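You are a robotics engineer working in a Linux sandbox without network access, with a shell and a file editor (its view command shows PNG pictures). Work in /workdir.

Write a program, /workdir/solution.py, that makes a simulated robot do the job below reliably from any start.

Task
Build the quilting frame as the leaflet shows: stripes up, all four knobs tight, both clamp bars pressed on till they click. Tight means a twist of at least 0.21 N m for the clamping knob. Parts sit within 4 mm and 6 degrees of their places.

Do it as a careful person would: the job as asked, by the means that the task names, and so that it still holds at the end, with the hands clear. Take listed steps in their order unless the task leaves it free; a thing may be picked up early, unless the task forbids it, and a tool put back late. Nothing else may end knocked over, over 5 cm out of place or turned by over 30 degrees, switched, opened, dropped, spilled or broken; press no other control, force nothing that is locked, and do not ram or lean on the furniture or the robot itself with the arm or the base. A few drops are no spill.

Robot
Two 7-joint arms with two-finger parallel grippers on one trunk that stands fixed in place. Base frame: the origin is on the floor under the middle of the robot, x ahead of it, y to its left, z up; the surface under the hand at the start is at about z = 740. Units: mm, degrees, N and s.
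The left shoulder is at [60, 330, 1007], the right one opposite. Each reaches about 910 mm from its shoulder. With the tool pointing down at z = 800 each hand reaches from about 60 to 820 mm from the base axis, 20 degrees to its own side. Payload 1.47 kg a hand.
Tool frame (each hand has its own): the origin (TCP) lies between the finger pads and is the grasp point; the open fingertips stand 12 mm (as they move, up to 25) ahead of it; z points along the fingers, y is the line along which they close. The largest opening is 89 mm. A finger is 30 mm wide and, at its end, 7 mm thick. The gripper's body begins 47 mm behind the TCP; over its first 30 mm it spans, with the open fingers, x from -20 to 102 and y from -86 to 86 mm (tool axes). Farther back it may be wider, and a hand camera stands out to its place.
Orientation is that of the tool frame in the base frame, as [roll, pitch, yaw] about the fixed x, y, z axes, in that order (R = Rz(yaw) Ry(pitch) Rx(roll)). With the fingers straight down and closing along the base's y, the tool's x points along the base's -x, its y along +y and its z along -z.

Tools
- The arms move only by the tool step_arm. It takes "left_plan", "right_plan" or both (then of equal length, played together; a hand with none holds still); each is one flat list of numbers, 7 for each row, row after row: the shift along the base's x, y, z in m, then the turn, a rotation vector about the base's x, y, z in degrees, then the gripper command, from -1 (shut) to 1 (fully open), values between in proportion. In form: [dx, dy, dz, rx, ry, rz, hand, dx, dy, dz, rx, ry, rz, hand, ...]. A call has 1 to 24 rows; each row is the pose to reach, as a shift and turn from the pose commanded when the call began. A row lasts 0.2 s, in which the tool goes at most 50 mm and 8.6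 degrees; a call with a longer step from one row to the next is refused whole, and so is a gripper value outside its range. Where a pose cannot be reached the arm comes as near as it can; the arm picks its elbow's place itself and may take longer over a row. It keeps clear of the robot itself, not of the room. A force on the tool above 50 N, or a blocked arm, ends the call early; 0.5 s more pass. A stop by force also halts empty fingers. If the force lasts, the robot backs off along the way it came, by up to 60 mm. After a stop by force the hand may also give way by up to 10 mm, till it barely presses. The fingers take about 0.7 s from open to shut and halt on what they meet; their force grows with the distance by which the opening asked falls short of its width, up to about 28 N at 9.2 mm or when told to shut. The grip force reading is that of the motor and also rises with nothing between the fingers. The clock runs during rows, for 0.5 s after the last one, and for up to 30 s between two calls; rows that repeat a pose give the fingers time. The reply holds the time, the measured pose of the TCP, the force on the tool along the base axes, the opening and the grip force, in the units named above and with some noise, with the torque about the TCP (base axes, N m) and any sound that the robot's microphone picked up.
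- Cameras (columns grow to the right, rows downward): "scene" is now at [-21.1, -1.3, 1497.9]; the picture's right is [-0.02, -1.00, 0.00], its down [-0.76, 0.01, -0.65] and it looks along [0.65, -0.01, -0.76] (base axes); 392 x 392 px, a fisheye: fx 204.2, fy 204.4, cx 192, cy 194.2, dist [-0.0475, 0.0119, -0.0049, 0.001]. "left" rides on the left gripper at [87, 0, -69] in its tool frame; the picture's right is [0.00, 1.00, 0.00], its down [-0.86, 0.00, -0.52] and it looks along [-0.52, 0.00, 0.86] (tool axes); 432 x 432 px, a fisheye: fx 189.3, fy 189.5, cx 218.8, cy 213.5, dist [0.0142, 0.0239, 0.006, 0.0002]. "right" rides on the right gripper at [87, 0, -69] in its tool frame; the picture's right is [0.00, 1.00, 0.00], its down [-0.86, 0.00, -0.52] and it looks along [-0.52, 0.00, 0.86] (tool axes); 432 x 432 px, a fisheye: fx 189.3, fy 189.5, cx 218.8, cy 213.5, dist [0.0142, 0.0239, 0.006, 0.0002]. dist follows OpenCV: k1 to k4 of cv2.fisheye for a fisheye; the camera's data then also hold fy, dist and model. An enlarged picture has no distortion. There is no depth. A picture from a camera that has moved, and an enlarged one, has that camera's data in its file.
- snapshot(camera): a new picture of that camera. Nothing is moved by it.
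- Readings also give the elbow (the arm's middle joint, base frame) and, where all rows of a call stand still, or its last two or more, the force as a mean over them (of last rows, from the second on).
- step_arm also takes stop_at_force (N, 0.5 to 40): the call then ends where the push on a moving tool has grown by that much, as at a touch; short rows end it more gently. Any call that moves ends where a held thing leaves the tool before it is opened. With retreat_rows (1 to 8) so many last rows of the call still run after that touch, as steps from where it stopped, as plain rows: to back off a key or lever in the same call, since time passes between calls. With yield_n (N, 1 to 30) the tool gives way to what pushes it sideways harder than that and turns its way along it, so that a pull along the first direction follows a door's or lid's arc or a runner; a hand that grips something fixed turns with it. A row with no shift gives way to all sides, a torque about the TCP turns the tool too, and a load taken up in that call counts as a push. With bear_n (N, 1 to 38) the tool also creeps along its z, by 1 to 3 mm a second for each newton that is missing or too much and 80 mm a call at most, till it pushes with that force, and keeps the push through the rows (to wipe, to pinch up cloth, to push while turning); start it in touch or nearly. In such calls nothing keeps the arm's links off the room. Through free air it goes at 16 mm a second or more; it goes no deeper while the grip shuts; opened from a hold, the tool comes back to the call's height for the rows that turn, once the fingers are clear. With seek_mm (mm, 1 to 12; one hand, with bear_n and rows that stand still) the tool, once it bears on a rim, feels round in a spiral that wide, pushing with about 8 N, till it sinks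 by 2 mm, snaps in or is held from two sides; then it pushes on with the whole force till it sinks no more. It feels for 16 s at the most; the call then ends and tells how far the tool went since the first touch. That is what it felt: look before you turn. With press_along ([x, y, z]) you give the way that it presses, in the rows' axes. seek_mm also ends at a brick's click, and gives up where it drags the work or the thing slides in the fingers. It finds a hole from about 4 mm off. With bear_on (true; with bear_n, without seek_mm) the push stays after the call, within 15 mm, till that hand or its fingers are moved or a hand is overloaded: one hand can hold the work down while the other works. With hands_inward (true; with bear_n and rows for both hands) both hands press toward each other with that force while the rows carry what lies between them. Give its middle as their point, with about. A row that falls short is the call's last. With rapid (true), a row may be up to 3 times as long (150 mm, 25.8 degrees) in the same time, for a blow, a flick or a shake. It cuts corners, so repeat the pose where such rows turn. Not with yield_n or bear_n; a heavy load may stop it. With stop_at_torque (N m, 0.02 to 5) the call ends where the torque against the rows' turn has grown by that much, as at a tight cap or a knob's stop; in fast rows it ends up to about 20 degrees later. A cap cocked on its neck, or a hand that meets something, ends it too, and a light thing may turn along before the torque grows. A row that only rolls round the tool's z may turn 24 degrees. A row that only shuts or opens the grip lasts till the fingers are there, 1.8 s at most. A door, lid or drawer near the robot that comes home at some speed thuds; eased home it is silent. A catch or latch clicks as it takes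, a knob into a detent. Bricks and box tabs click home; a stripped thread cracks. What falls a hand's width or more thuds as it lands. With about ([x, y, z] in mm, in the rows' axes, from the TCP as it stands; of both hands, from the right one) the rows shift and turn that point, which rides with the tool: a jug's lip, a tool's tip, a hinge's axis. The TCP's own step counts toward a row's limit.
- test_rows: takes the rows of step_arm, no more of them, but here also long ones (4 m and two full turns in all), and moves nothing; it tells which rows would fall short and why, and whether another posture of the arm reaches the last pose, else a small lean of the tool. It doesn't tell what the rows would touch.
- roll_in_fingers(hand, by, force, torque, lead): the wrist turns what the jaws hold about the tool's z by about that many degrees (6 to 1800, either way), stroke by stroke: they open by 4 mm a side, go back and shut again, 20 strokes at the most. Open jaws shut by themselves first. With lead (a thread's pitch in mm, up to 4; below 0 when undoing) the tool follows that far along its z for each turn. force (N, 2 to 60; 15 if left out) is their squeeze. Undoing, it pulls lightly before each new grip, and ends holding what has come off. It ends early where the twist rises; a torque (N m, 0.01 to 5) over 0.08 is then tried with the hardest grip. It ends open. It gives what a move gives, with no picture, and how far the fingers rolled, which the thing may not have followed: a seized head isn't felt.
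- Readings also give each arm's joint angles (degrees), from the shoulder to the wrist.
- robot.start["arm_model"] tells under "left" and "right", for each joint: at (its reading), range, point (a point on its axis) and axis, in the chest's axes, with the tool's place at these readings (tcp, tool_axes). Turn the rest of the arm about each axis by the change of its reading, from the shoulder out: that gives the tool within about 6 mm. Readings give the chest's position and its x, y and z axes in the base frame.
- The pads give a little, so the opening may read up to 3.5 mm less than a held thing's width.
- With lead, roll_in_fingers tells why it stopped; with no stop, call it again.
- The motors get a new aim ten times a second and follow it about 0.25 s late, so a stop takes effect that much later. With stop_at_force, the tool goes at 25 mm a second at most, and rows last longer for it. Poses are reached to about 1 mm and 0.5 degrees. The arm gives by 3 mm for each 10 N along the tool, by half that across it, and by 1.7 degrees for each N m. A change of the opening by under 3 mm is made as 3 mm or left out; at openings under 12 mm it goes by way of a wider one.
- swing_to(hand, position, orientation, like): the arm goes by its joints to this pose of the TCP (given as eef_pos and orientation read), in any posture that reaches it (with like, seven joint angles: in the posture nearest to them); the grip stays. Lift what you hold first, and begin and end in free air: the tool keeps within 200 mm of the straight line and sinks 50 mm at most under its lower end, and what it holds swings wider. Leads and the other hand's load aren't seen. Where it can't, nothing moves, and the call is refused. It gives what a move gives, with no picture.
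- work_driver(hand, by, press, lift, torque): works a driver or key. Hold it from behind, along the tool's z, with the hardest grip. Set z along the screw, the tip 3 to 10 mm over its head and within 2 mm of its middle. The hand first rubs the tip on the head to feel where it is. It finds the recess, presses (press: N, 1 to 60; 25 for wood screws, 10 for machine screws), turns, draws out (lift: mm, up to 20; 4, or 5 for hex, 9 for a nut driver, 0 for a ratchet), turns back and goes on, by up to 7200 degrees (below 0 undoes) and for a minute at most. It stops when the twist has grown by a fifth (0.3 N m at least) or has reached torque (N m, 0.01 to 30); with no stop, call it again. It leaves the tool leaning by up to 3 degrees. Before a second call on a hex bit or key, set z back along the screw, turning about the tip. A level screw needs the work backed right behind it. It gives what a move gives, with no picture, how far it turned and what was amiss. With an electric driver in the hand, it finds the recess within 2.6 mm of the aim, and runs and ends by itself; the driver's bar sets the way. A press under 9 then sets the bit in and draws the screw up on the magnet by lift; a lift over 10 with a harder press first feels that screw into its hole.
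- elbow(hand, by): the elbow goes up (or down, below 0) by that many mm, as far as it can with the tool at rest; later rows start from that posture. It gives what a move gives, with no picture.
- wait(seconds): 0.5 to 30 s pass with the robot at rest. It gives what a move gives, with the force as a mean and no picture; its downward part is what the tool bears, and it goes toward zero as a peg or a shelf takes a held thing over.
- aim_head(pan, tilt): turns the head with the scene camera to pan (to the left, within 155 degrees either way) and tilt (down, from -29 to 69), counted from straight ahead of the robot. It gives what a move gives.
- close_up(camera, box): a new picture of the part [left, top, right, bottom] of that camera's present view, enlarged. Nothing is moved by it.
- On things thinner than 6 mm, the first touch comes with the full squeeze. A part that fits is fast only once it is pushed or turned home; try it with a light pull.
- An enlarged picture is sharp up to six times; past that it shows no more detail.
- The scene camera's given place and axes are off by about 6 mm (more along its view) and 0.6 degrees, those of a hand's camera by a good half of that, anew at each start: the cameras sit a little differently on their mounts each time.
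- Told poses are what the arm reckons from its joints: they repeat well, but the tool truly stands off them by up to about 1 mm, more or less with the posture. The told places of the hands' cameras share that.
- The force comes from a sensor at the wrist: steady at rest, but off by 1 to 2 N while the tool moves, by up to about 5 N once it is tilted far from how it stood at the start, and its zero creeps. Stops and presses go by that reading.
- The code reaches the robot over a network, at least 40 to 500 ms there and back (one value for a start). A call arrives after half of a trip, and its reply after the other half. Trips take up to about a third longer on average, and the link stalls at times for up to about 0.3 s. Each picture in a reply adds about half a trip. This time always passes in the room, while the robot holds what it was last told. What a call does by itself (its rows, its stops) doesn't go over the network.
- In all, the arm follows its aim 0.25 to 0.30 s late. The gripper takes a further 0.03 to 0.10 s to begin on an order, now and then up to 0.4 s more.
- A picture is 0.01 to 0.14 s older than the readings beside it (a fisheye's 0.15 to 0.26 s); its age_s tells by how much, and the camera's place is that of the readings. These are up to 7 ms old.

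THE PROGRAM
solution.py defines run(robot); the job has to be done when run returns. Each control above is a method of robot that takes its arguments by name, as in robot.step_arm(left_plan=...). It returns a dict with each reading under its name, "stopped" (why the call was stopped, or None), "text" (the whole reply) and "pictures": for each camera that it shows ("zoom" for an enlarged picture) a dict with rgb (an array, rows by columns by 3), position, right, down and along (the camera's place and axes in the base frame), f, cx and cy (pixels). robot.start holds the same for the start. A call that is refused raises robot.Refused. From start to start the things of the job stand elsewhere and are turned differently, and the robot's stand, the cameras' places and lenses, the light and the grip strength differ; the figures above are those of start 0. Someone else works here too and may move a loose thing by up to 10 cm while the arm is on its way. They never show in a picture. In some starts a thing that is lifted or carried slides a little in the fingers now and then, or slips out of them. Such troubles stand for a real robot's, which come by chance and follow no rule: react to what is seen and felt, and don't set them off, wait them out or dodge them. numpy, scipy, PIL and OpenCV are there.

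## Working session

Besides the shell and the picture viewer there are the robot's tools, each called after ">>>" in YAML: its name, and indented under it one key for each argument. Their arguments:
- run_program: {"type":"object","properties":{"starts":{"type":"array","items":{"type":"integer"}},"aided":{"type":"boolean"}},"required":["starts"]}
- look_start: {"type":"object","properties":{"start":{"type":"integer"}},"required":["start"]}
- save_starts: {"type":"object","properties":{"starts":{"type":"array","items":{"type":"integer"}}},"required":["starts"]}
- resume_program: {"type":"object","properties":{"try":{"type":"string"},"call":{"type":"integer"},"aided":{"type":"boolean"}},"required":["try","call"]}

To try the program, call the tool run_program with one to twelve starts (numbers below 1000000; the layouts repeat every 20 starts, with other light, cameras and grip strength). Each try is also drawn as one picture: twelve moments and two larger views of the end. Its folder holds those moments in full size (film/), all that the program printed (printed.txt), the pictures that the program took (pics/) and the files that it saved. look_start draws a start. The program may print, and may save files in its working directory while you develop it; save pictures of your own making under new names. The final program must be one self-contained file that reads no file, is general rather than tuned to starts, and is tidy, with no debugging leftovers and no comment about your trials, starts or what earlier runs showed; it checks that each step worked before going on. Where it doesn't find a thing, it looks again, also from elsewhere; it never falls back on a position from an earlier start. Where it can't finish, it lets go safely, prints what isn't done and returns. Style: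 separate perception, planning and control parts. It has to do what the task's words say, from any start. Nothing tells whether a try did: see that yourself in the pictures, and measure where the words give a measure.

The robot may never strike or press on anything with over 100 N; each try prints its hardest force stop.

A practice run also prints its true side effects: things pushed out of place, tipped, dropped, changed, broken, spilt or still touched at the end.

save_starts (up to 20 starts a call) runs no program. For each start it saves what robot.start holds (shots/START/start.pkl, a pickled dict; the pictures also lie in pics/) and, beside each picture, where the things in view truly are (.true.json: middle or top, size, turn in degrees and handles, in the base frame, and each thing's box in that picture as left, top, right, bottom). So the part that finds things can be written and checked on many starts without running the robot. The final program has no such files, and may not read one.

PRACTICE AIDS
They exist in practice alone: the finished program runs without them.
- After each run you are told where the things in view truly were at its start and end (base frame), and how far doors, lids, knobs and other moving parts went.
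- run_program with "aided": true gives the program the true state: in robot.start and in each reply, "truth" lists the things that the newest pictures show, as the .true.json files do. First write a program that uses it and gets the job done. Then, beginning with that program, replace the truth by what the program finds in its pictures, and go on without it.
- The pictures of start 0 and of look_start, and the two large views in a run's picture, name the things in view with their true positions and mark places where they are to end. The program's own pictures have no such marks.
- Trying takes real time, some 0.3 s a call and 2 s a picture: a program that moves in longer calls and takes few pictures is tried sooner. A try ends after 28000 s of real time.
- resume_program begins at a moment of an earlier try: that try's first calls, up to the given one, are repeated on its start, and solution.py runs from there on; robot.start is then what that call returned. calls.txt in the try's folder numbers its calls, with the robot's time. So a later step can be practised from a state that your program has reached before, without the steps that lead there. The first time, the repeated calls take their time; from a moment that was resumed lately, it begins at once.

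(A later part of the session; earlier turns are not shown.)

```bash
cd /workdir && cat src/b_perception.py
```

```text
# ======================================================================================
# Perception: fitting the models to pictures
# ======================================================================================

RANDOM = np.random.default_rng(0)
DIRECTIONS = 8                      # edge directions told apart
LEVELS = 5                          # sizes of the evidence maps, each half of the one before
UNKNOWN = 0.3                       # evidence where the picture shows nothing of the table
MAT_COLOUR = np.array([0, 0.36, 0.26], np.float32)
NUDGES = motion(np.r_[np.zeros((1, 6)), 0.01 * np.eye(6)])
ON_FLAT = np.array([1, 1, 0.02, 0, 0, 1])       # the freedom of a thing that lies flat


def ramp(value, low, high):
    return np.clip((value - low) / (high - low), 0, 1)


def smoothed(rgb):
    return cv2.GaussianBlur(rgb.astype(np.float32), (0, 0), 0.7) + 12


def opposed(rgb):
    """Brightness, warmth (red against blue) and magenta (red and blue against green) of each pixel."""
    red, green, blue = rgb.transpose(2, 0, 1)
    return np.dstack([(red + green + blue) / 3, red - blue, (red + blue) / 2 - green])


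def colour_cast(rgb):
    """The camera's colour cast, judged by the mat; None where too little of it is in view."""
    colours = opposed(np.log(smoothed(rgb))).reshape(-1, 3)
    mat = colours[(colours[:, 2] > 0.17) & (colours[:, 1] > 0.1)]
    return (np.median(mat, 0) - MAT_COLOUR) * np.float32([0, 1, 1]) if len(mat) > 0.03 * len(colours) else None


def paint_maps(colours, hole_pixels):
    """How much each pixel looks like each paint."""
    bright, warm, magenta = colours.transpose(2, 0, 1)
    violet = magenta - 0.7 * warm
    size = int(hole_pixels) | 1
    dent = cv2.morphologyEx(bright, cv2.MORPH_BLACKHAT, np.ones((size, size), np.uint8))
    timber = ramp(warm, 0.08, 0.2) * ramp(magenta, 0.13, 0.06)
    neutral = ramp(abs(magenta), 0.13, 0.07)
    return [timber * ramp(magenta, 0.06, -0.02), timber * ramp(magenta, -0.08, -0.03),
            ramp(magenta, 0.1, 0.18) * ramp(violet, 0.2, 0.1), ramp(magenta, 0.1, 0.2) * ramp(violet, 0.09, 0.2),
            ramp(-magenta - 0.5 * warm, 0.1, 0.3) * ramp(magenta, -0.05, -0.13), neutral * ramp(warm, 0.1, -0.03),
            neutral * ramp(warm, 0.25, 0.12) * ramp(warm, -0.45, -0.3), ramp(dent, 0.12, 0.4)]


def edge_maps(image):
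    """How strong an edge runs through each pixel in each direction."""
    dx, dy = (cv2.Sobel(image, cv2.CV_32F, *order, scale=1 / 8) for order in ((1, 0), (0, 1)))
    xx, yy, xy = (dx * dx).sum(2), (dy * dy).sum(2), (dx * dy).sum(2)
    strength = np.sqrt(xx + yy)
    crest = ramp(strength / (cv2.dilate(strength, np.ones((3, 3))) + 1e-6), 0.5, 0.85)
    strength, across = ramp(strength, 0.012, 0.06) * crest, np.arctan2(2 * xy, xx - yy)
    return [strength * ramp(-np.cos(across - 2 * np.pi * k / DIRECTIONS), 0.55, 0.9) for k in range(DIRECTIONS)]


def blocked(eye, points, solids, margin):
    """Which points lie behind one of the solids, each grown by the margin, as seen from the eye."""
    rays = points - eye
    result = np.zeros(len(points), bool)
    for planes in solids:
        height, rate = planes[:, :3] @ eye + planes[:, 3] - margin, rays @ planes[:, :3].T
        meet = -height / np.where(abs(rate) < 1e-9, 1e-9, rate)
        result |= np.where(rate <= -1e-9, meet, 0).max(1) < np.where(rate > -1e-9, meet, 1).min(1).clip(max=1)
    return result


def camera_pose(picture):
    axes = np.array([picture[name] for name in ("right", "down", "along")], float).T
    pose = shift(*picture["position"])
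    pose[:3, :3] = Rotation.from_matrix(axes).as_matrix()
    return pose


def fisheye_pixels(picture, rays):
    """Where rays, given in the camera's axes, fall in a fisheye picture."""
    radius = np.maximum(length(rays[..., :2]), 1e-9)
    angle = np.arctan2(radius, rays[..., 2])
    scale = angle * np.polyval(np.r_[picture["dist"][::-1], 1], np.minimum(angle, 1.5) ** 2) / radius
    return rays[..., :2] * scale[..., None] * [picture["f"], picture["fy"]] + [picture["cx"], picture["cy"]]


class View:
    """A pinhole picture with maps of its edges and paints."""

    def __init__(self, rgb, cast, camera, focal, centre, distance, hand=(), shown=True):
        self.camera, self.eye, self.focal, self.centre = camera, camera[:3, 3], focal, np.array(centre)
        self.hand = list(hand)
        colours, linear = opposed(np.log(smoothed(rgb))) - cast, opposed(smoothed(rgb))
        self.image = linear * np.float32([1, 1, 2]) / cv2.GaussianBlur(linear[..., 0], (0, 0), 12)[..., None]
        self.size = np.array(colours.shape[1::-1])
        coarse = self.rays(np.stack(np.meshgrid(*(np.arange(2, n, 4) for n in self.size)), -1))
        covered = blocked(self.eye, self.eye + 500 * coarse.reshape(-1, 3), self.hand, 1.0).reshape(coarse.shape[:2])
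        self.shown = (cv2.resize(covered.astype(np.uint8), tuple(self.size)) == 0) & shown
        maps = np.dstack(edge_maps(self.image) + paint_maps(colours, 30 * focal / distance))
        maps[~self.shown] = UNKNOWN
        maps[[0, -1]] = maps[:, [0, -1]] = UNKNOWN
        self.maps = [(255 * maps).astype(np.uint8)]
        for _ in range(1, LEVELS):
            self.maps.append(cv2.pyrDown(cv2.dilate(self.maps[-1], np.ones((3, 3)))))

    @classmethod
    def overhead(cls, picture, camera, cast, middle, hand=(), pixels=640, mm=1.4):
        """A fisheye picture redrawn as if it were taken straight down, around a point of the table."""
        eye = camera[:3, 3]
        level, height = placed(turn(X, 180), eye), eye[2] - MAT_TOP
        centre = pixels / 2 - (middle[:2] - eye[:2]) * [1, -1] / mm
        u, v = np.meshgrid(np.arange(pixels) - centre[0], np.arange(pixels) - centre[1])
        source = fisheye_pixels(picture, np.dstack([u, -v, np.full(u.shape, -height / mm)]) @ camera[:3, :3])
        rgb = cv2.remap(picture["rgb"], source.astype(np.float32), None, cv2.INTER_CUBIC)
        side = len(picture["rgb"])
        shown = length(source - side / 2) < 0.48 * side
        return cls(rgb, cast, level, height / mm, centre, height, hand, shown)

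    def rays(self, pixels):
        flat = (pixels - self.centre) / self.focal
        return unit(np.concatenate([flat, np.ones_like(flat[..., :1])], -1)) @ self.camera[:3, :3].T

    def project(self, points):
        local = (points - self.eye) @ self.camera[:3, :3]
        return local[..., :2] * (self.focal / np.maximum(local[..., 2:], 1)) + self.centre

    def scale(self, point):
        """Pixels for each mm at that point."""
        return self.focal / max((point - self.eye) @ self.camera[:3, 2], 30)

    def sees(self, points):
        pixels = self.project(points)
        inside = ((pixels > 3) & (pixels < self.size - 4)).all(-1)
        u, v = np.clip(pixels, 0, self.size - 1).astype(int).T
        return inside & self.shown[v, u]

    def evidence(self, pixels, channel, level):
        maps = self.maps[level]
        cell = np.clip(pixels / 2 ** level + 0.5, 0, np.array(maps.shape[1::-1]) - 1).astype(np.int32)
        return maps[cell[..., 1], cell[..., 0], channel] / np.float32(255)

    def visible(self, shape, pose, others=()):
        """The shape cut down to the samples that this view shows."""
        def exposed(points):
            world = carry(pose, points)
            return self.sees(world) & ~blocked(eye, points, shape.solids, -0.4) & ~blocked(self.eye, world, others, -0.4)

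        eye = carry(inverse(pose), self.eye)
        edges = shape.edges[outlined(shape.edges, eye)]
        skin = (unit(eye - shape.skin[:, 0]) * shape.skin[:, 1]).sum(1) > 0.15
        skin[skin] = exposed(shape.skin[skin, 0])
        return Shape(rounded(edges[exposed(edges[:, 0])], eye), shape.skin[skin], shape.paint[skin], shape.solids)


def outlined(edges, eye):
    """Which edge samples show as a line from the eye (or eyes): outlines, and creases seen squarely."""
    sight = unit(eye[..., None, :] - edges[:, 0])
    first, second = (sight * edges[:, 2]).sum(-1), (sight * edges[:, 3]).sum(-1)
    bend = (edges[:, 2] * edges[:, 3]).sum(1)
    return (first * second < 0) | (np.minimum(first, second) > 0.2) & ((bend < 0.5) | (bend > 0.9999))


def rounded(edges, eye):
    """The edge samples moved to where their rounding shows them from the eye."""
    point, tangent, first, second, inward = edges.transpose(1, 0, 2)
    outward, aside = unit(first + second), unit(np.cross(eye - point, tangent))
    aside *= np.sign((aside * outward).sum(1, keepdims=True))
    crease = ((eye - point) * first).sum(1) * ((eye - point) * second).sum(1) > 0
    point = point + inward + length(inward)[:, None] / np.sqrt(2) * np.where(crease[:, None], outward, aside)
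    return np.stack([point, tangent, first, second, 0 * inward], 1)


def pixels_at(view, poses, points):
    return view.project(points @ poses[:, :3, :3].transpose(0, 2, 1) + poses[:, None, :3, 3])


def eyes_at(view, poses):
    return ((view.eye - poses[:, None, :3, 3]) @ poses[:, :3, :3])[:, 0]


def paint_score(view, shape, poses, level):
    """For each pose, how well the paints in the picture agree with the shape, from 0 to 1."""
    facing = eyes_at(view, poses) @ shape.skin[:, 1].T > (shape.skin[:, 0] * shape.skin[:, 1]).sum(1)
    weight = facing / np.bincount(shape.paint, minlength=len(PAINTS))[shape.paint] ** 0.75
    seen = view.evidence(pixels_at(view, poses, shape.skin[:, 0]), DIRECTIONS + shape.paint, level)
    return ((seen * weight).sum(1) + 0.1 * UNKNOWN) / (weight.sum(1) + 0.1)


def edge_score(view, shape, poses, level, weight):
    """For each pose, how much of the shape's edges the picture shows, from 0 to 1."""
    pixels = pixels_at(view, poses, shape.edges[:, 0])
    tangent = pixels_at(view, poses, shape.edges[:, 0] + shape.edges[:, 1]) - pixels
    direction = np.rint(np.arctan2(tangent[..., 1], tangent[..., 0]) * DIRECTIONS / np.pi).astype(int) % DIRECTIONS
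    return ((view.evidence(pixels, direction, level) * weight).sum(1) + 3 * UNKNOWN) / (weight.sum(-1) + 3)


def thinned(shape, edges, each_paint):
    """The shape with at most so many edge samples, and so many skin samples of each paint."""
    def some(indices, count):
        return RANDOM.permutation(indices)[:count]

    skin = np.concatenate([some(np.flatnonzero(shape.paint == paint), each_paint) for paint in PAINTS])
    return Shape(some(shape.edges, edges), shape.skin[skin], shape.paint[skin], shape.solids)


def climb(views, shape, pose, spread, others=()):
    """A random search, from wide to narrow, for the pose near this one that the views support best."""
    reach = spread[:3].max()
    for index in range(int(np.clip(np.log(reach / 0.4) / np.log(1.3), 3, 16))):
        if index % 3 == 0:
            shown = [thinned(view.visible(shape, pose, others), 110, 16) for view in views]
            moves = [(pixels_at(view, pose @ NUDGES, part.edges[:, 0]) / view.scale(pose[:3, 3])).reshape(7, -1)
                     for view, part in zip(views, shown)]
            slopes = np.concatenate([move[1:] - move[0] for move in moves], 1) / 0.01
            stiffness = slopes @ slopes.T / max(slopes.shape[1], 1)
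        scatter = inverse(np.diag(1 / np.maximum(spread, 1e-3) ** 2) + stiffness / reach ** 2)
        steps = RANDOM.normal(size=(190, 6)) @ np.linalg.cholesky(scatter).T
        steps[:41] = np.outer(np.linspace(-4, 4, 41), spread * [1, 0, 0, 0, 0, 0])
        poses, total = pose @ motion(steps), 0
        for view, part in zip(views, shown):
            level = int(np.clip(np.log2(reach * view.scale(pose[:3, 3]) / 1.2), 0, LEVELS - 1))
            total += 2 * edge_score(view, part, poses, level, np.ones(len(part.edges)))
            total += paint_score(view, part, poses, max(level - 1, 0))
        slide = steps[np.argmax(total[:41] - 1e-3 * abs(np.arange(-20, 21)))]
        step = steps[41 + np.argsort(total[41:])[-6:]].mean(0)
        pose, reach = pose @ motion(slide if abs(slide[0]) > 2 * reach else step), reach / 1.3
    return pose


def find_edges(view, edges, pose, window):
    """For each edge sample the picture's edge within the window: pixel, normal, pixels per mm and strength."""
    points, tangents = carry(pose, edges[:, 0]), edges[:, 1] @ pose[:3, :3].T
    pixels = view.project(points)
    tangent = unit(view.project(points + 0.1 * tangents) - pixels)
    normal = tangent[:, ::-1] * [-1, 1]
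    aside = unit(np.cross(view.eye - points, tangents))
    scale = 10 * abs(((view.project(points + 0.1 * aside) - pixels) * normal).sum(1))
    window = np.maximum(window * scale, 1.2)[:, None]
    half = int(min(2 * window.max(), 40)) + 2
    offsets = np.arange(-half, half + 1.0)
    grid = (pixels[:, None, None] + offsets[:, None, None] * normal[:, None, None]
            + np.array([-1.5, 0, 1.5])[:, None] * tangent[:, None, None]).reshape(len(edges), -1, 2)
    profile = cv2.remap(view.image, grid.astype(np.float32), None, cv2.INTER_LINEAR, borderMode=cv2.BORDER_REPLICATE)
    profile = profile.reshape(len(edges), -1, 3, 3).mean(2)
    slope = length(profile[:, 2:] - profile[:, :-2]) / 2
    before, here, after, offsets = slope[:, :-2], slope[:, 1:-1], slope[:, 2:], offsets[2:-2]
    merit = np.sqrt(np.minimum(here, 0.15)) * (here >= after) * (here > before) * np.exp(-0.5 * (offsets / window) ** 2)
    best = np.arange(len(edges)), merit.argmax(1)
    exact = 0.5 * (before[best] - after[best]) / np.minimum(before[best] - 2 * here[best] + after[best], -1e-6)
    found = pixels + (offsets[best[1]] + np.clip(exact, -0.5, 0.5))[:, None] * normal
    return found, normal, scale, ramp(here[best], 0.012, 0.06) * (merit[best] > 0)


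def refine(views, shape, pose, spread, others=(), expected=None):
    """The pose that lays the shape's edges on those of the pictures, held near the expected one by the spread."""
    expected = pose if expected is None else expected
    for window in (2.0, 1.4, 1.0, 0.7, 0.5):
        shown = [(view, view.visible(shape, pose, others).edges) for view in views]
        matches = [(view, edges[:, 0], find_edges(view, edges, pose, window)) for view, edges in shown if len(edges)]
        for _ in range(3):
            matrix = np.diag(1 / np.maximum(spread, 1e-3) ** 2)
            pull = -matrix @ step_of(inverse(expected) @ pose)
            for view, points, (found, normal, scale, strength) in matches:
                misses = ((pixels_at(view, pose @ NUDGES, points) - found) * normal).sum(-1) / scale
                slopes, noise = (misses[1:] - misses[0]) / 0.01, np.hypot(0.6, 1.0 / scale)
                weight = strength / noise ** 2 / (1 + (misses[0] / np.maximum(0.5 * window, 0.5 / scale)) ** 2)
                matrix += slopes * weight @ slopes.T
                pull -= slopes * weight @ misses[0]
            pose = pose @ motion(np.linalg.solve(matrix, pull))
    return pose


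def support(views, shape, pose, others=()):
    """How well the views bear a pose out, from 0 to 1, and the weight of the evidence for it."""
    hits, paints = [np.zeros(0)], []
    for view in views:
        part = view.visible(shape, pose, others)
        if len(part.edges):
            found, _, scale, strength = find_edges(view, part.edges, pose, 0.5)
            miss = length(found - view.project(carry(pose, part.edges[:, 0])))
            hits.append(np.sqrt(strength) * ramp(miss / np.maximum(0.5 * scale, 0.8), 2, 1))
            paints.append(paint_score(view, part, pose[None], 0)[0])
    hits = np.concatenate(hits)
    if len(hits) < 15:
        return 0.0, -np.inf
    paint = np.mean(paints)
    return float(hits.mean() * ramp(paint, 0.1, 0.65)), float((hits - 0.5).sum() + len(hits) * (paint - 0.8) / 2)


def best_fit(views, shape, starts, spread, others=()):
    """The best pose found from any of the starts, and its support."""
    fits = []
    for start in starts:
        pose = refine(views, shape, climb(views, shape, start, spread, others), spread, others)
        fits.append((pose, *support(views, shape, pose, others)))
    return max(fits, key=lambda fit: fit[2])[:2]


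def spreads(mm, degrees):
    return np.repeat([mm, degrees], 3).astype(float)


def lying(kind, lay, yaw, floor):
    """The pose of a thing that lies in that way on a floor, over the origin."""
    pose = turn(Z, yaw) @ turn(Y, lay[1]) @ turn(X, lay[0])
    return placed(pose, [0, 0, floor - carry(pose, kind.shape.points)[:, 2].min()])


def sweep(view, kind, lay, floor, spots, others):
    """The best few poses of a thing that lies in one way, out of all headings and spots."""
    def rough_score(part, poses, weight):
        return edge_score(view, part, poses, level, weight) * paint_score(view, part, poses, level - 1)

    pose, shape = lying(kind, lay, 0, floor), kind.shape
    above = carry(inverse(pose), [0, 0, 1e6])
    edges, skin = (~blocked(above, part[:, 0], shape.solids, -0.4) for part in (shape.edges, shape.skin))
    shape = Shape(shape.edges[edges], shape.skin[skin], shape.paint[skin], shape.solids)
    few, many = thinned(shape, 0, 10), thinned(shape, 160, 24)
    few.edges = RANDOM.permutation(shape.edges[outlined(shape.edges, above)])[:24]
    radius = length(carry(placed(pose, 0), shape.points)[:, :2]).max()
    level = 2 if radius < 200 else 3
    spots = np.c_[spots, np.full(len(spots), pose[2, 3])]
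    spots = spots[view.sees(spots)]
    paints = set(shape.paint) - {DARK}
    spots = spots[np.max([view.evidence(view.project(spots), DIRECTIONS + paint, 2) for paint in paints], 0) > 0.5]
    spots = spots[~blocked(view.eye, spots + 8 * Z, others, -3)]
    trials = []
    for yaw in np.arange(0, (360 if any(lay) else kind.symmetry) + 1e-3, min(np.degrees(2.5 * 2 ** level / radius), 30)):
        poses = placed(np.tile(turn(Z, yaw) @ pose, (len(spots), 1, 1)), spots)
        trials.append(poses[np.argsort(rough_score(few, poses, np.ones(len(few.edges))))[-80:]])
    poses = np.concatenate(trials)
    scores = np.concatenate([rough_score(many, chunk, outlined(many.edges, eyes_at(view, chunk)))
                             for chunk in np.array_split(poses, 6)])
    best = []
    for index in np.argsort(-scores)[:600]:
        if all(length(poses[index, :3, 3] - other[:3, 3]) > 14 for other, _ in best):
            best.append((poses[index], scores[index]))
    return best


def search(views, kind, spots, floors, lays, known):
    """Things of one kind that wide views show at these spots, apart from known things; the likeliest first."""
    others, shape, found = solids_of(known), kind.shape, []
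    spread = spreads(5, 10) * ([1, 1, 0.3, 0.4, 0.4, 1] if kind in PARTS else ON_FLAT)
    for view in views:
        starts = [start for lay in lays for floor in floors for start in sweep(view, kind, lay, floor, spots, others)]
        for start, _ in sorted(starts, key=lambda start: -start[1])[:2 * kind.count + 2 * len(lays)]:
            pose, score = best_fit([view], shape, [start], spread, others)
            found.append(Thing(kind, pose, score * trust(view, shape, pose, others)))
    found = distinct(found, known)[:2 * kind.count + 2]
    for thing in found:
        weights = np.array([trust(view, shape, thing.pose, others) ** 4 for view in views])
        scores = [best_fit([view], shape, [thing.pose], spread * 0.6, others)[1] if weight > 0.05 else 0
                  for view, weight in zip(views, weights)]
        thing.score = (thing.score + weights @ scores) / (1 + weights.sum())
    return distinct(found, known)


def trust(view, shape, pose, others):
    """How good a look a view gives at a thing: whole and from above is best."""
    points = carry(pose, shape.edges[outlined(shape.edges, carry(inverse(pose), view.eye)), 0])
    shown = np.mean(view.sees(points) & ~blocked(view.eye, points, others, -1))
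    return ramp(shown, 0.1, 0.9) * ramp(angle_between(view.eye - pose[:3, 3], Z), 100, 35)


def distinct(things, known):
    kept = []
    for thing in sorted(things, key=lambda thing: -thing.score):
        if not any(overlap(thing, other) for other in kept + list(known)):
            kept.append(thing)
    return kept


def solids_of(things):
    return [planes for thing in things for planes in thing.shape.solids]


def overlap(first, second):
    """Whether two things would take up much the same room."""
    points = first.shape.points
    inside = np.min([depth(planes, points) for planes in second.shape.solids], 0)
    return np.mean(inside < 5) > 0.3 if first.kind is second.kind else np.mean(inside < -3) > 0.08


def find_mat(views):
    """The mat, from the rectangle around the maroon that overhead views show."""
    points = []
    for view in views:
        maroon = cv2.erode(view.maps[0][..., DIRECTIONS + MAROON], np.ones((7, 7))) > 200
        rays = view.rays(np.argwhere(maroon)[::5, ::-1])
        steep = rays[:, 2] < -0.55
        points.append((view.eye + rays[steep] * ((MAT_TOP - view.eye[2]) / rays[steep, 2:]))[:, :2])
    points = np.concatenate(points).astype(np.float32)
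    if len(points) < 1000:
        return None
    middle, size, angle = cv2.minAreaRect(points)
    yaw = wrap(2 * (angle + 90 * (size[0] > size[1]))) / 2
    return Thing(MAT, shift(*middle, MAT_TOP) @ turn(Z, yaw), 1.0)


def find_leaflet(views, mat, known):
    """The leaflet, which stands somewhere behind the mat."""
    starts = [mat.pose @ shift(x, y, TABLE_TOP - MAT_TOP) for x in (190, 230) for y in range(-160, 161, 80)]
    return Thing(LEAFLET, *best_fit(views, LEAFLET.shape, starts, np.array([20, 35, 0, 0, 0, 5]), solids_of(known)))


def attitudes(kind):
    """Turns of a part after which it may look much the same from afar."""
    if kind is KNOB:
        return [turn(Z, yaw) @ turn(X, roll) for roll, count in ((0, 1), (55, 5), (110, 6), (180, 1))
                for yaw in np.arange(count) * 360 / count]
    if kind is LEG:
        return [turn(Z, yaw) for yaw in (0, 30, 60)]
    return [turn(X, roll) for roll in {BAR: range(0, 360, 45), LONG_RAIL: (0, 180)}.get(kind, (0,))]


def pin_down(views, thing, mm, others=()):
    """The thing's pose from close views, when it is known to within about so many mm."""
    shape, starts = thing.kind.shape, [thing.pose @ attitude for attitude in attitudes(thing.kind)]
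    pose, _ = best_fit(views, shape, starts * (1 + (len(starts) < 3)), spreads(mm, 15), others)
    return Thing(thing.kind, *best_fit(views, shape, [pose, pose], spreads(2.5, 6), others))


def calibrate(views, base):
    """The correction to a hand camera's told pose that makes its views of the base agree, and the base."""
    corners = np.array([[x, y, 11] for x in (-72, 72) for y in (-115, 115)], float)
    seen = []
    for view in views:
        pose, score = best_fit([view], BASE.shape, [base.pose] * 4, np.array([8, 8, 8, 0.5, 0.5, 1.5]))
        if score > 0.72:
            seen.append((view.camera, carry(inverse(view.camera) @ pose, corners)))

    def base_pose(values):
        return base.pose @ motion([values[6], values[7], 0, 0, 0, values[8]])

    def misses(values):
        wanted = carry(base_pose(values), corners)
        errors = [carry(camera @ motion(values[:6]), points) - wanted for camera, points in seen]
        return np.r_[np.ravel(errors) / 0.5, values[:6] / spreads(4, 0.4)]

    if len(seen) < 3:
        return None
    fit = least_squares(misses, np.zeros(9), loss="soft_l1")
    return (motion(fit.x[:6]), base_pose(fit.x)) if abs(fit.fun).mean() < 1.5 else None



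def tiles(pixels, pad, side, widest):
    """One or two square boxes of a picture that cover these pixels."""
    longer = pixels[:, np.ptp(pixels, axis=0).argmax()]
    first = longer <= (longer.min() + longer.max()) / 2
    for group in [pixels[first], pixels[~first]] if np.ptp(longer) > widest else [pixels]:
        half = np.clip(np.ptp(group, axis=0).max() / 2 + pad, 36, 130)
        middle = np.clip((group.min(0) + group.max(0)) / 2, half, side - 1 - half)
        yield [int(value) for value in (*(middle - half), *(middle + half))]


def levelled(pose):
    return placed(turn_onto(pose[:3, 2], Z) @ pose, pose[:3, 3])


def displacement(shape, first, second):
    """How far the farthest point of a shape moves from one pose to another."""
    return length(carry(first, shape.points) - carry(second, shape.points)).max()


def fit_resting(views, thing, others):
    """The exact pose of a loose part; one that is nearly level on the mat or the table is taken to be so."""
    shape = thing.kind.shape
    pose = refine(views, shape, thing.pose, spreads(1.5, 2), others)
    if thing.kind.two_sided and pose[2, 2] < 0:
        pose = pose @ turn(X, 180)
    level = levelled(pose)
    bottom = carry(level, shape.points)[:, 2].min()
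    for floor in (MAT_TOP, TABLE_TOP):
        if displacement(shape, pose, level) < 2.5 and abs(bottom - floor) < 3.5:
            return refine(views, shape, shift(0, 0, floor - bottom) @ level, np.array([2, 2, 0.2, 0.1, 0.1, 3]), others)
    return pose


def fit_held(views, tool, load, others):
    """The pose in the tool frame of a part in the fingers, which may have slid or turned, and its support."""
    pads = shift(0, 0, 18)
    shape, start = load.kind.shape.at(inverse(pads) @ load.pose), tool @ pads
    pose = refine(views, shape, start, np.array([1.5, 1.0, 0.3, 1.0, 2.0, 1.0]), others)
    score, evidence = support(views, shape, pose, others)
    rolls = (0, 0, 0, -25, 25, -50, 50) if load.kind is BAR else (0, 0)
    wide = np.array([3, 1, 3, 8, 8, 2]) * [1 + 3 * (load.kind.symmetry == 180), 1, 1, 1, 1, 1]
    other, other_score = best_fit(views, shape, [start @ turn(X, roll) for roll in rolls], wide, others)
    if support(views, shape, other, others)[1] > evidence + 8:
        pose, score = other, other_score
    return inverse(tool) @ pose @ inverse(pads) @ load.pose, score


def fit_frame(views, shape, pose, mm, others):
    """The pose of something that stands level at a known height, and its support."""
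    found, score = best_fit(views, shape, [pose] * 2, spreads(mm, mm / 3) * ON_FLAT, others)
    return placed(levelled(found), [*found[:2, 3], pose[2, 3]]), score
```

```bash
cd /workdir && cat src/c_planning.py
```

```text
# ======================================================================================
# Planning: the frame, free room, grasps and ways
# ======================================================================================

SIDES = {"left": 1, "right": -1}
DOWN = turn(Y, 180)                 # the tool pointing down, its camera toward the robot
WRIST_RANGE = 160.0                 # how far the last joint is turned either way
HALF_TABLE = 590.0                  # the hands stay this near to the middle of the mat
LOOKING_OPENING = 50.0


@dataclass(eq=False)
class Slot:
    """The place of one part, in the base's own axes."""
    kind: Kind
    seat: np.ndarray
    entry: float        # how far above its seat the part first meets its guide
    stop: float         # how far above its seat it comes to rest before it is screwed or pressed home
    guide: Shape        # what it goes into or onto
    filled: bool = False


def frame_slots():
    """All places, in the order of the leaflet."""
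    def legs(xs, ys):
        return union(LEG.shape.at(shift(x, y, 49)) for x in xs for y in ys)

    xs, ys, lengthwise = (-72, 72), (-115, 115), turn(Z, 90)
    rails = {x: shift(x, 0, 88) @ lengthwise for x in xs}
    return ([Slot(LEG, shift(x, y, 49), 16, 0, BASE.shape) for x in xs for y in ys]
            + [Slot(SHORT_RAIL, shift(0, y, 76), 34, 0, legs(xs, [y])) for y in ys]
            + [Slot(LONG_RAIL, rails[x], 22, 0, legs([x], ys)) for x in xs]
            + [Slot(KNOB, shift(x, y, 102.5), 10, 7.5, legs([x], [y])) for x in xs for y in ys]
            + [Slot(BAR, shift(0, 0, 12) @ rails[x], 8, 2, LONG_RAIL.shape.at(rails[x])) for x in xs])


class Scene:
    """What is known of the table: the frame so far, the loose parts and the things around them."""

    def __init__(self, base):
        self.base, self.mat = base, Thing(MAT, placed(base.pose, [*base.position[:2], MAT_TOP]))
        self.slots, self.loose, self.props = frame_slots(), [], []

    def seat(self, slot):
        return self.base.pose @ slot.seat

    def open_slots(self, kind):
        return [slot for slot in self.slots if slot.kind is kind and not slot.filled]

    def frame(self):
        """The base with the parts fitted so far, in its own axes."""
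        return BASE.shape + union(slot.kind.shape.at(slot.seat) for slot in self.slots if slot.filled)

    def things(self, but=None):
        fitted = [Thing(slot.kind, self.seat(slot)) for slot in self.slots if slot.filled]
        return [thing for thing in [self.base] + fitted + self.props + self.loose if thing is not but]

    def rise(self, slot, pose):
        """How far the highest end of a part is above its seat in the slot."""
        local = inverse(self.seat(slot)) @ pose
        ends = slot.kind.shape.points * [1, 1, 0]
        return carry(local, ends)[:, 2].max() if slot.kind is not KNOB else local[2, 3]

    def slot_around(self, part):
        """The open slot that a part has already entered, if any."""
        for slot in self.open_slots(part.kind):
            offset = part.position - self.seat(slot)[:3, 3]
            askew = abs(part.pose[:3, 0] @ self.seat(slot)[:3, 1]) if part.kind.symmetry == 180 else 0
            if length(offset[:2]) < 4 and offset[2] < slot.entry and tilt(part.pose) < 10 and askew < 0.05:
                return slot
        return None


def cloud(points, margin):
    """Points, each with the room that it needs."""
    return np.c_[points, np.broadcast_to(margin, len(points))]


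@lru_cache(maxsize=None)
def hand_cloud(opening, closed):
    """The hand as it closes from one opening to another; the fingertips may come nearest to things."""
    points = hand_shape(opening).points + (fingertip(closed) - fingertip(opening)) * Z
    return cloud(points, np.interp(fingertip(closed) - points[:, 2], [0, 6, 40, 80], [0.8, 2.5, 4, 7]))


class Room:
    """What the hand and its load have to keep clear of."""

    def __init__(self, scene, but=None):
        shapes = [thing.shape for thing in scene.things(but) + [scene.mat]]
        self.solids = [shape.solids for shape in shapes]
        self.low, self.high = (np.array([end(shape.points, 0) for shape in shapes]) for end in (np.min, np.max))
        self.middle = scene.mat.position[1]

    def clear(self, pose, body, spare=0.0):
        points, margin = carry(pose, body[:, :3]), body[:, 3] + spare
        if (points[:, 2] - margin).min() < TABLE_TOP or abs(points[:, 1] - self.middle).max() > HALF_TABLE:
            return False
        most = margin.max()
        near = (self.low < points.max(0) + most).all(1) & (self.high > points.min(0) - most).all(1)
        for index in np.flatnonzero(near):
            close = np.flatnonzero(points[:, 2] < self.high[index, 2] + most)
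            close = close[((points[close] > self.low[index] - most) & (points[close] < self.high[index] + most)).all(1)]
            if any((depth(planes, points[close]) < margin[close]).any() for planes in self.solids[index]):
                return False
        return True

    def open_to(self, pose, body):
        """Whether the hand fits at a pose and can come to it from above."""
        return self.clear(pose, body) and all(self.clear(raised(backed(pose, 25), up), body) for up in (0, 35, 70))


def raised(pose, mm):
    return shift(0, 0, mm) @ pose


def backed(tool, mm):
    return tool @ shift(0, 0, -mm)


def lean(tool):
    return angle_between(tool[:3, 2], -Z)


def tool_pose(position, yaw, leaning=(0, 0, 0)):
    return motion(np.r_[position, leaning]) @ turn(Z, yaw) @ DOWN


def coordinates(tool):
    """A tool pose as position, lean from straight down (a rotation vector) and yaw."""
    leaning = turn_onto(-Z, tool[:3, 2])
    return np.r_[tool[:3, 3], step_of(leaning)[3:], heading(-(leaning.T @ tool)[:3, 0])]


def line(start, end, mm=45.0):
    """Tool poses from one set of coordinates to another, one for each row, easing off at both ends."""
    change = end - start
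    count = int(np.ceil(max(length(change[:3]) / mm, (length(change[3:6]) + abs(change[6])) / 8) - 1e-3))
    shares = np.r_[np.arange(0.5, count), count, count] / count if count else []
    return [tool_pose(point[:3], point[6], point[3:6]) for point in start + np.outer(shares, change)]


def straight(start, goal, mm=45.0):
    first, last = coordinates(start), coordinates(goal)
    last[6] = first[6] + wrap(last[6] - first[6])
    return line(first, last, mm)


def posture(side, tools):
    """About how far the wrist is from the shoulder, and the last joint's angle, at a tool pose (or poses)."""
    axis = tools[..., :3, 2]
    flange = tools[..., :3, 3] - 247 * axis - [60, 330 * SIDES[side], 1007]
    forearm = unit(flange * [1, 1, 0]) - 0.3 * Z
    outward = unit(forearm - axis * (forearm * axis).sum(-1, keepdims=True))
    angle = np.arctan2((outward * tools[..., :3, 1]).sum(-1), (outward * tools[..., :3, 0]).sum(-1))
    return length(flange - 76 * outward), SIDES[side] * np.degrees(angle)


def strain(side, tool):
    """How awkward a tool pose is for an arm; infinite out of reach."""
    stretch = posture(side, raised(tool, 40))[0]
    return np.inf if stretch > 640 else (lean(tool) / 20) ** 2 + max(stretch - 560, 220 - stretch, 0) / 25


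def wrist_cost(side, tool, wanted=0.0):
    angle = posture(side, tool)[1]
    return abs(angle - wanted) / 150 + max(abs(angle) - WRIST_RANGE + 15, 0) / 5


def wrist_angles(side, wrist, path):
    """The last joint's angle along a path that begins with it at about the given one."""
    angles = np.unwrap(posture(side, np.array(path))[1], period=360)
    return angles + 360 * np.round((wrist - angles[0]) / 360)


def routes(side, wrist, start, goal, body, room):
    """Ways up, across and down at the lowest clear height; the one that suits the wrist best comes first."""
    def at(point, height):
        return np.r_[point[:2], height, point[3:]]

    def cost(end):
        angles = wrist_angles(side, wrist, [start] + line(first, end))
        return abs(end[6] - first[6]) + 20 * max(abs(angles[-1]) - WRIST_RANGE, 0)

    first, last = coordinates(start), coordinates(goal)
    ends = [np.r_[last[:6], first[6] + wrap(last[6] - first[6]) + full] for full in (0, -360, 360)]
    for last in sorted(ends, key=cost)[:2]:
        for height in max(first[2], last[2]) + np.arange(0, 260, 20):
            across = line(at(first, height), at(last, height))
            if all(room.clear(pose, body, 12) for pose in across):
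                yield line(first, at(first, height)) + across + line(at(last, height), last)
                break


def parking_pose(scene, side):
    sign = SIDES[side]
    place = np.array([270, sign * min(sign * scene.mat.position[1] + 460, 600), 1060])
    return tool_pose(place, outward_yaw(side, place))


def camera_at(position, yaw, leaning=(0, 0, 0)):
    """The tool pose that puts the hand's camera at a position."""
    return tool_pose(position, yaw, leaning) @ shift(*-CAMERA)


def outward_yaw(side, position):
    """The yaw at which the wrist is in the middle of its range."""
    return heading(position - [60, 330 * SIDES[side], 0]) + 180


def look_pairs(scene, side, part, yaw):
    """Pairs of tool poses, side by side above a part, from which the camera sees it; the best first."""
    room, body = Room(scene), hand_cloud(LOOKING_OPENING, LOOKING_OPENING)
    points, others = part.shape.skin[:, 0], solids_of(scene.things(part))
    height = max(part.position[2] + 130, points[:, 2].max() + 90)

    def pose_and_cost(extra, aside):
        for up in range(0, 160, 20):
            tool = tool_pose([*part.position[:2], height + up], yaw + extra) @ shift(0, aside, 0)
            if room.clear(tool, body, 14):
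                hidden = blocked(carry(tool, CAMERA), points, others, -1).mean()
                return tool, strain(side, tool) + wrist_cost(side, tool) + 10 * hidden + up / 50
        return None, np.inf

    pairs = []
    for extra, dislike in ((0, 0), (180, 3), (90, 5), (-90, 5)):
        options = [pose_and_cost(extra, aside) for aside in (-100, -50, 0, 50, 100)]
        pairs += [(dislike + abs(index - 1) + first[1] + second[1], [first[0], second[0]])
                  for index, (first, second) in enumerate(zip(options, options[2:]))]
    return [pair for cost, pair in sorted(pairs, key=lambda pair: pair[0]) if cost < np.inf]


@dataclass
class Grasp:
    cost: float
    tool: np.ndarray
    width: int
    opening: int

    @property
    def body(self):
        return hand_cloud(self.opening, self.width)


def closing_lines(part):
    """Directions along which the fingers can close on a part, each with a cost."""
    axes = part.pose[:3, :3].T
    if part.kind is KNOB:
        upright = abs(axes[2, 2]) > 0.985
        across = [turn(Z, yaw)[:3, 0] for yaw in range(0, 180, 15)] if upright else [axes[2]]
        return [(unit(np.cross(direction, Z)), 0) for direction in across]
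    lines = []
    for axis in axes[list(part.kind.grip_axes)]:
        slant = abs(90 - angle_between(axis, Z))
        lines += [(axis, 0)] * (slant < 50) + [(unit(axis * [1, 1, 0]), slant / 5)] * (3 < slant < 55)
    return lines


def grasps(side, part):
    """Ways to take a part, the best first; those that leave the tool upright once the part is are liked."""
    found, points = [], part.shape.points
    for closing, cost in closing_lines(part):
        steepest = unit(closing * closing[2] - Z)
        square = angle_between(np.cross(closing, steepest), part.pose[:3, 2]) - 90
        pitches = {0, -15, 15, -30, 30, -45, 45, -55, 55, round(square) * (abs(square) < 25)}
        for pitch, sign in itertools.product(sorted(pitches), (1, -1)):
            tool, axis = np.eye(4), turn(closing, pitch)[:3, :3] @ steepest
            tool[:3, :3] = np.c_[np.cross(sign * closing, axis), sign * closing, axis]
            askew = angle_between(axis, -part.pose[:3, 2])
            for rank, hold in enumerate(carry(part.pose, part.kind.holds)):
                width = int(round(np.ptp(points[length(points - hold) < 19] @ closing)))
                at_hold = backed(placed(tool, hold), fingertip(width))
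                price = (cost + rank * (1 + rank / 6) + strain(side, at_hold) + wrist_cost(side, at_hold)
                         + (askew / 20) ** 2 + min(askew, 20) / 5)
                found += [Grasp(price + shallow + narrow, backed(at_hold, -bite), width, width + 2 * gap)
                          for bite, shallow in ((4.5, 0), (2.5, 1.5), (0.5, 4))
                          for gap, narrow in ((9, 0), (5, 1.2), (3, 6))]
    return sorted((grasp for grasp in found if grasp.cost < np.inf), key=lambda grasp: grasp.cost)


@dataclass
class Release:
    """Where the tool lets a part go: in a slot, or on a spot from which to take it again."""
    cost: float
    tool: np.ndarray
    opening: int
    slot: Slot | None = None


def roomy_opening(room, tool, width):
    """The widest useful opening for which the hand has room at a pose, or None."""
    return next((width + 2 * gap for gap in (9, 5) if room.open_to(tool, hand_cloud(width + 2 * gap, width))), None)


def insertions(scene, room, side, load, width, slot):
    """Ways to put a held part (its pose is in the tool frame) into its slot, the best first."""
    is_knob = load.kind is KNOB
    tools = [scene.seat(slot) @ turn(Z, yaw) @ inverse(load.pose) for yaw in range(0, 360, load.kind.symmetry or 15)]
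    if lean(tools[0]) > (10 if is_knob else 22) or length(load.position[:2]) > 56:
        return
    costs = [strain(side, raised(tool, slot.entry)) + wrist_cost(side, tool, SIDES[side] * 145 * is_knob) for tool in tools]
    for index in np.argsort(costs)[:4]:
        opening = costs[index] < np.inf and roomy_opening(room, raised(tools[index], 2), width)
        if opening:
            yield Release(costs[index], tools[index], opening, slot)


def free_spots(scene, part):
    """Spots of the mat that both arms reach, well away from other things and near to the part."""
    taken = np.concatenate([thing.shape.points for thing in scene.things(part)])
    distance = KDTree(taken[taken[:, 2] < 900, :2])
    spots = carry(scene.mat.pose, [[x, y, 0] for x in range(-125, 126, 25) for y in range(-375, 376, 25)])
    costs = [max(strain(side, tool_pose(spot + 30 * Z, 0)) for side in SIDES) + length(spot - part.position) / 150
             + max(75 - distance.query(spot[:2])[0], 0) / 5 for spot in spots]
    best = []
    for index in np.argsort(costs):
        if len(best) < 8 and all(length(spots[index] - other) > 60 for other, _ in best):
            best.append((spots[index], costs[index]))
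    return best


def trestles(scene, kind):
    """Places where a long part can lie across two fitted rails, with room for a finger under it."""
    if kind is BAR and not scene.open_slots(LONG_RAIL):
        top = 94 + 12 * (len(scene.open_slots(BAR)) < 2)
        return [scene.base.pose @ shift(0, y, top) for y in (-40, 0, 40)]
    if kind is LONG_RAIL and not scene.open_slots(SHORT_RAIL):
        return [scene.base.pose @ shift(x, 0, 82) @ turn(Z, 90) for x in (-20, 0, 20)]
    return []


def set_downs(scene, room, side, load, width, spots):
    """Ways to lay a held part down, as nearly upright as the hand has room for."""
    kind, body = load.kind, cloud(load.kind.shape.points, 9)
    upright = placed(inverse(load.pose), 0)
    toward = np.cross(upright[:3, 2], -Z) if 1 < lean(upright) < 179 else X
    if kind.symmetry == 180 and lean(upright) > 120:
        toward = X * np.sign(toward[0] or 1)
    for remaining in np.arange(0, lean(upright) + 10, 10):
        attitude = turn(toward, remaining)
        if lean(attitude @ upright) > 80:
            continue
        heights = carry(attitude, body[:, :3])[:, 2]
        places = [(cost, shift(*spot - heights.min() * Z) @ turn(Z, yaw)) for spot, cost in spots for yaw in range(0, 360, 30)]
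        places += [(0, trestle @ shift(0, 0, -heights[abs(body[:, 0]) > 60].min()) @ turn(Z, yaw))
                   for trestle in trestles(scene, kind) for yaw in (0, 180)]
        tools = np.array([place @ attitude @ inverse(load.pose) for _, place in places])
        fits = [(carry(tool, hand_cloud(width + 10, width)[::7, :3])[:, 2].min() > MAT_TOP) for tool in tools[[0, -1]]]
        if not any(fits):
            continue
        costs = [cost + strain(side, tool) + wrist_cost(side, tool) for (cost, _), tool in zip(places, tools)]
        count = 0
        for index in np.argsort(costs):
            tool = raised(tools[index], 1.5)
            opening = costs[index] < np.inf and count < 4 and roomy_opening(room, tool, width)
            if opening and room.clear(raised(tool, 10) @ load.pose, body):
                count += 1
                yield Release(20 + remaining + costs[index], tool, opening)


def releases(scene, room, side, load, width, slot, spots):
    """Ways to get rid of a held part: into the slot if that can be done, else down for a new grip."""
    direct = insertions(scene, room, side, load, width, slot) if slot else ()
    return itertools.chain(direct, set_downs(scene, room, side, load, width, spots))


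def plan_moves(scene, side, part, slot, count):
    """Some grasps that the hand has room for, each with a release; the best first."""
    room, spots, plans, tried = Room(scene, part), free_spots(scene, part), [], set()
    for grasp in grasps(side, part):
        key = tuple(np.round(grasp.tool[:3, :3], 2).ravel())
        if key in tried or not room.open_to(grasp.tool, grasp.body):
            continue
        tried.add(key)
        load = Thing(part.kind, inverse(grasp.tool) @ part.pose)
        options = releases(scene, room, side, load, grasp.width, slot, spots)
        plans += [(grasp, release) for release in itertools.islice(options, 2)]
        if len(tried) >= count:
            break
    return sorted(plans, key=lambda plan: plan[0].cost + plan[1].cost)


def next_task(scene, kind, setbacks):
    """Which arm takes which loose part to which slot, so that the other parts of the kind go well too."""
    def above(position):
        return tool_pose(position + 40 * Z, 0)

    def option(part, slot):
        seat = scene.seat(slot)[:3, 3]
        return min((min(strain(side, above(part.position)), 200) + min(strain(side, above(seat)), 30)
                    + length(seat - part.position) / 100 - SIDES[side] * (seat + part.position)[1] / 1000
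                    + 6 * setbacks[part, side], side) for side in SIDES)

    def urgency(pair):
        part = pair[0]
        return part.position[2] < 830, tilt(part.pose) < 25, option(*pair)

    parts, slots = [part for part in scene.loose if part.kind is kind], scene.open_slots(kind)
    pairings = [list(zip(parts, order)) for order in itertools.permutations(slots)]
    part, slot = min(min(pairings, key=lambda pairs: sum(option(*pair)[0] for pair in pairs)), key=urgency)
    return option(part, slot)[1], part, slot


def squared(hold, kind):
    """A part's pose in the tool frame once the pads have centred it and laid its nearest face flat."""
    if kind.grip_axes:
        axes = hold[:3, list(kind.grip_axes)].T
        axis = axes[abs(axes[:, 1]).argmax()]
        if abs(axis[1]) > 0.93:
            pads = shift(0, 0, 18)
            hold = pads @ turn_onto(axis, Y * np.sign(axis[1])) @ inverse(pads) @ hold
    points = carry(hold, kind.shape.points)
    between = points[(abs(points[:, 0]) < 15) & (points[:, 2] < 25), 1]
    return shift(0, -(between.min() + between.max()) / 2, 0) @ hold if len(between) else hold
```

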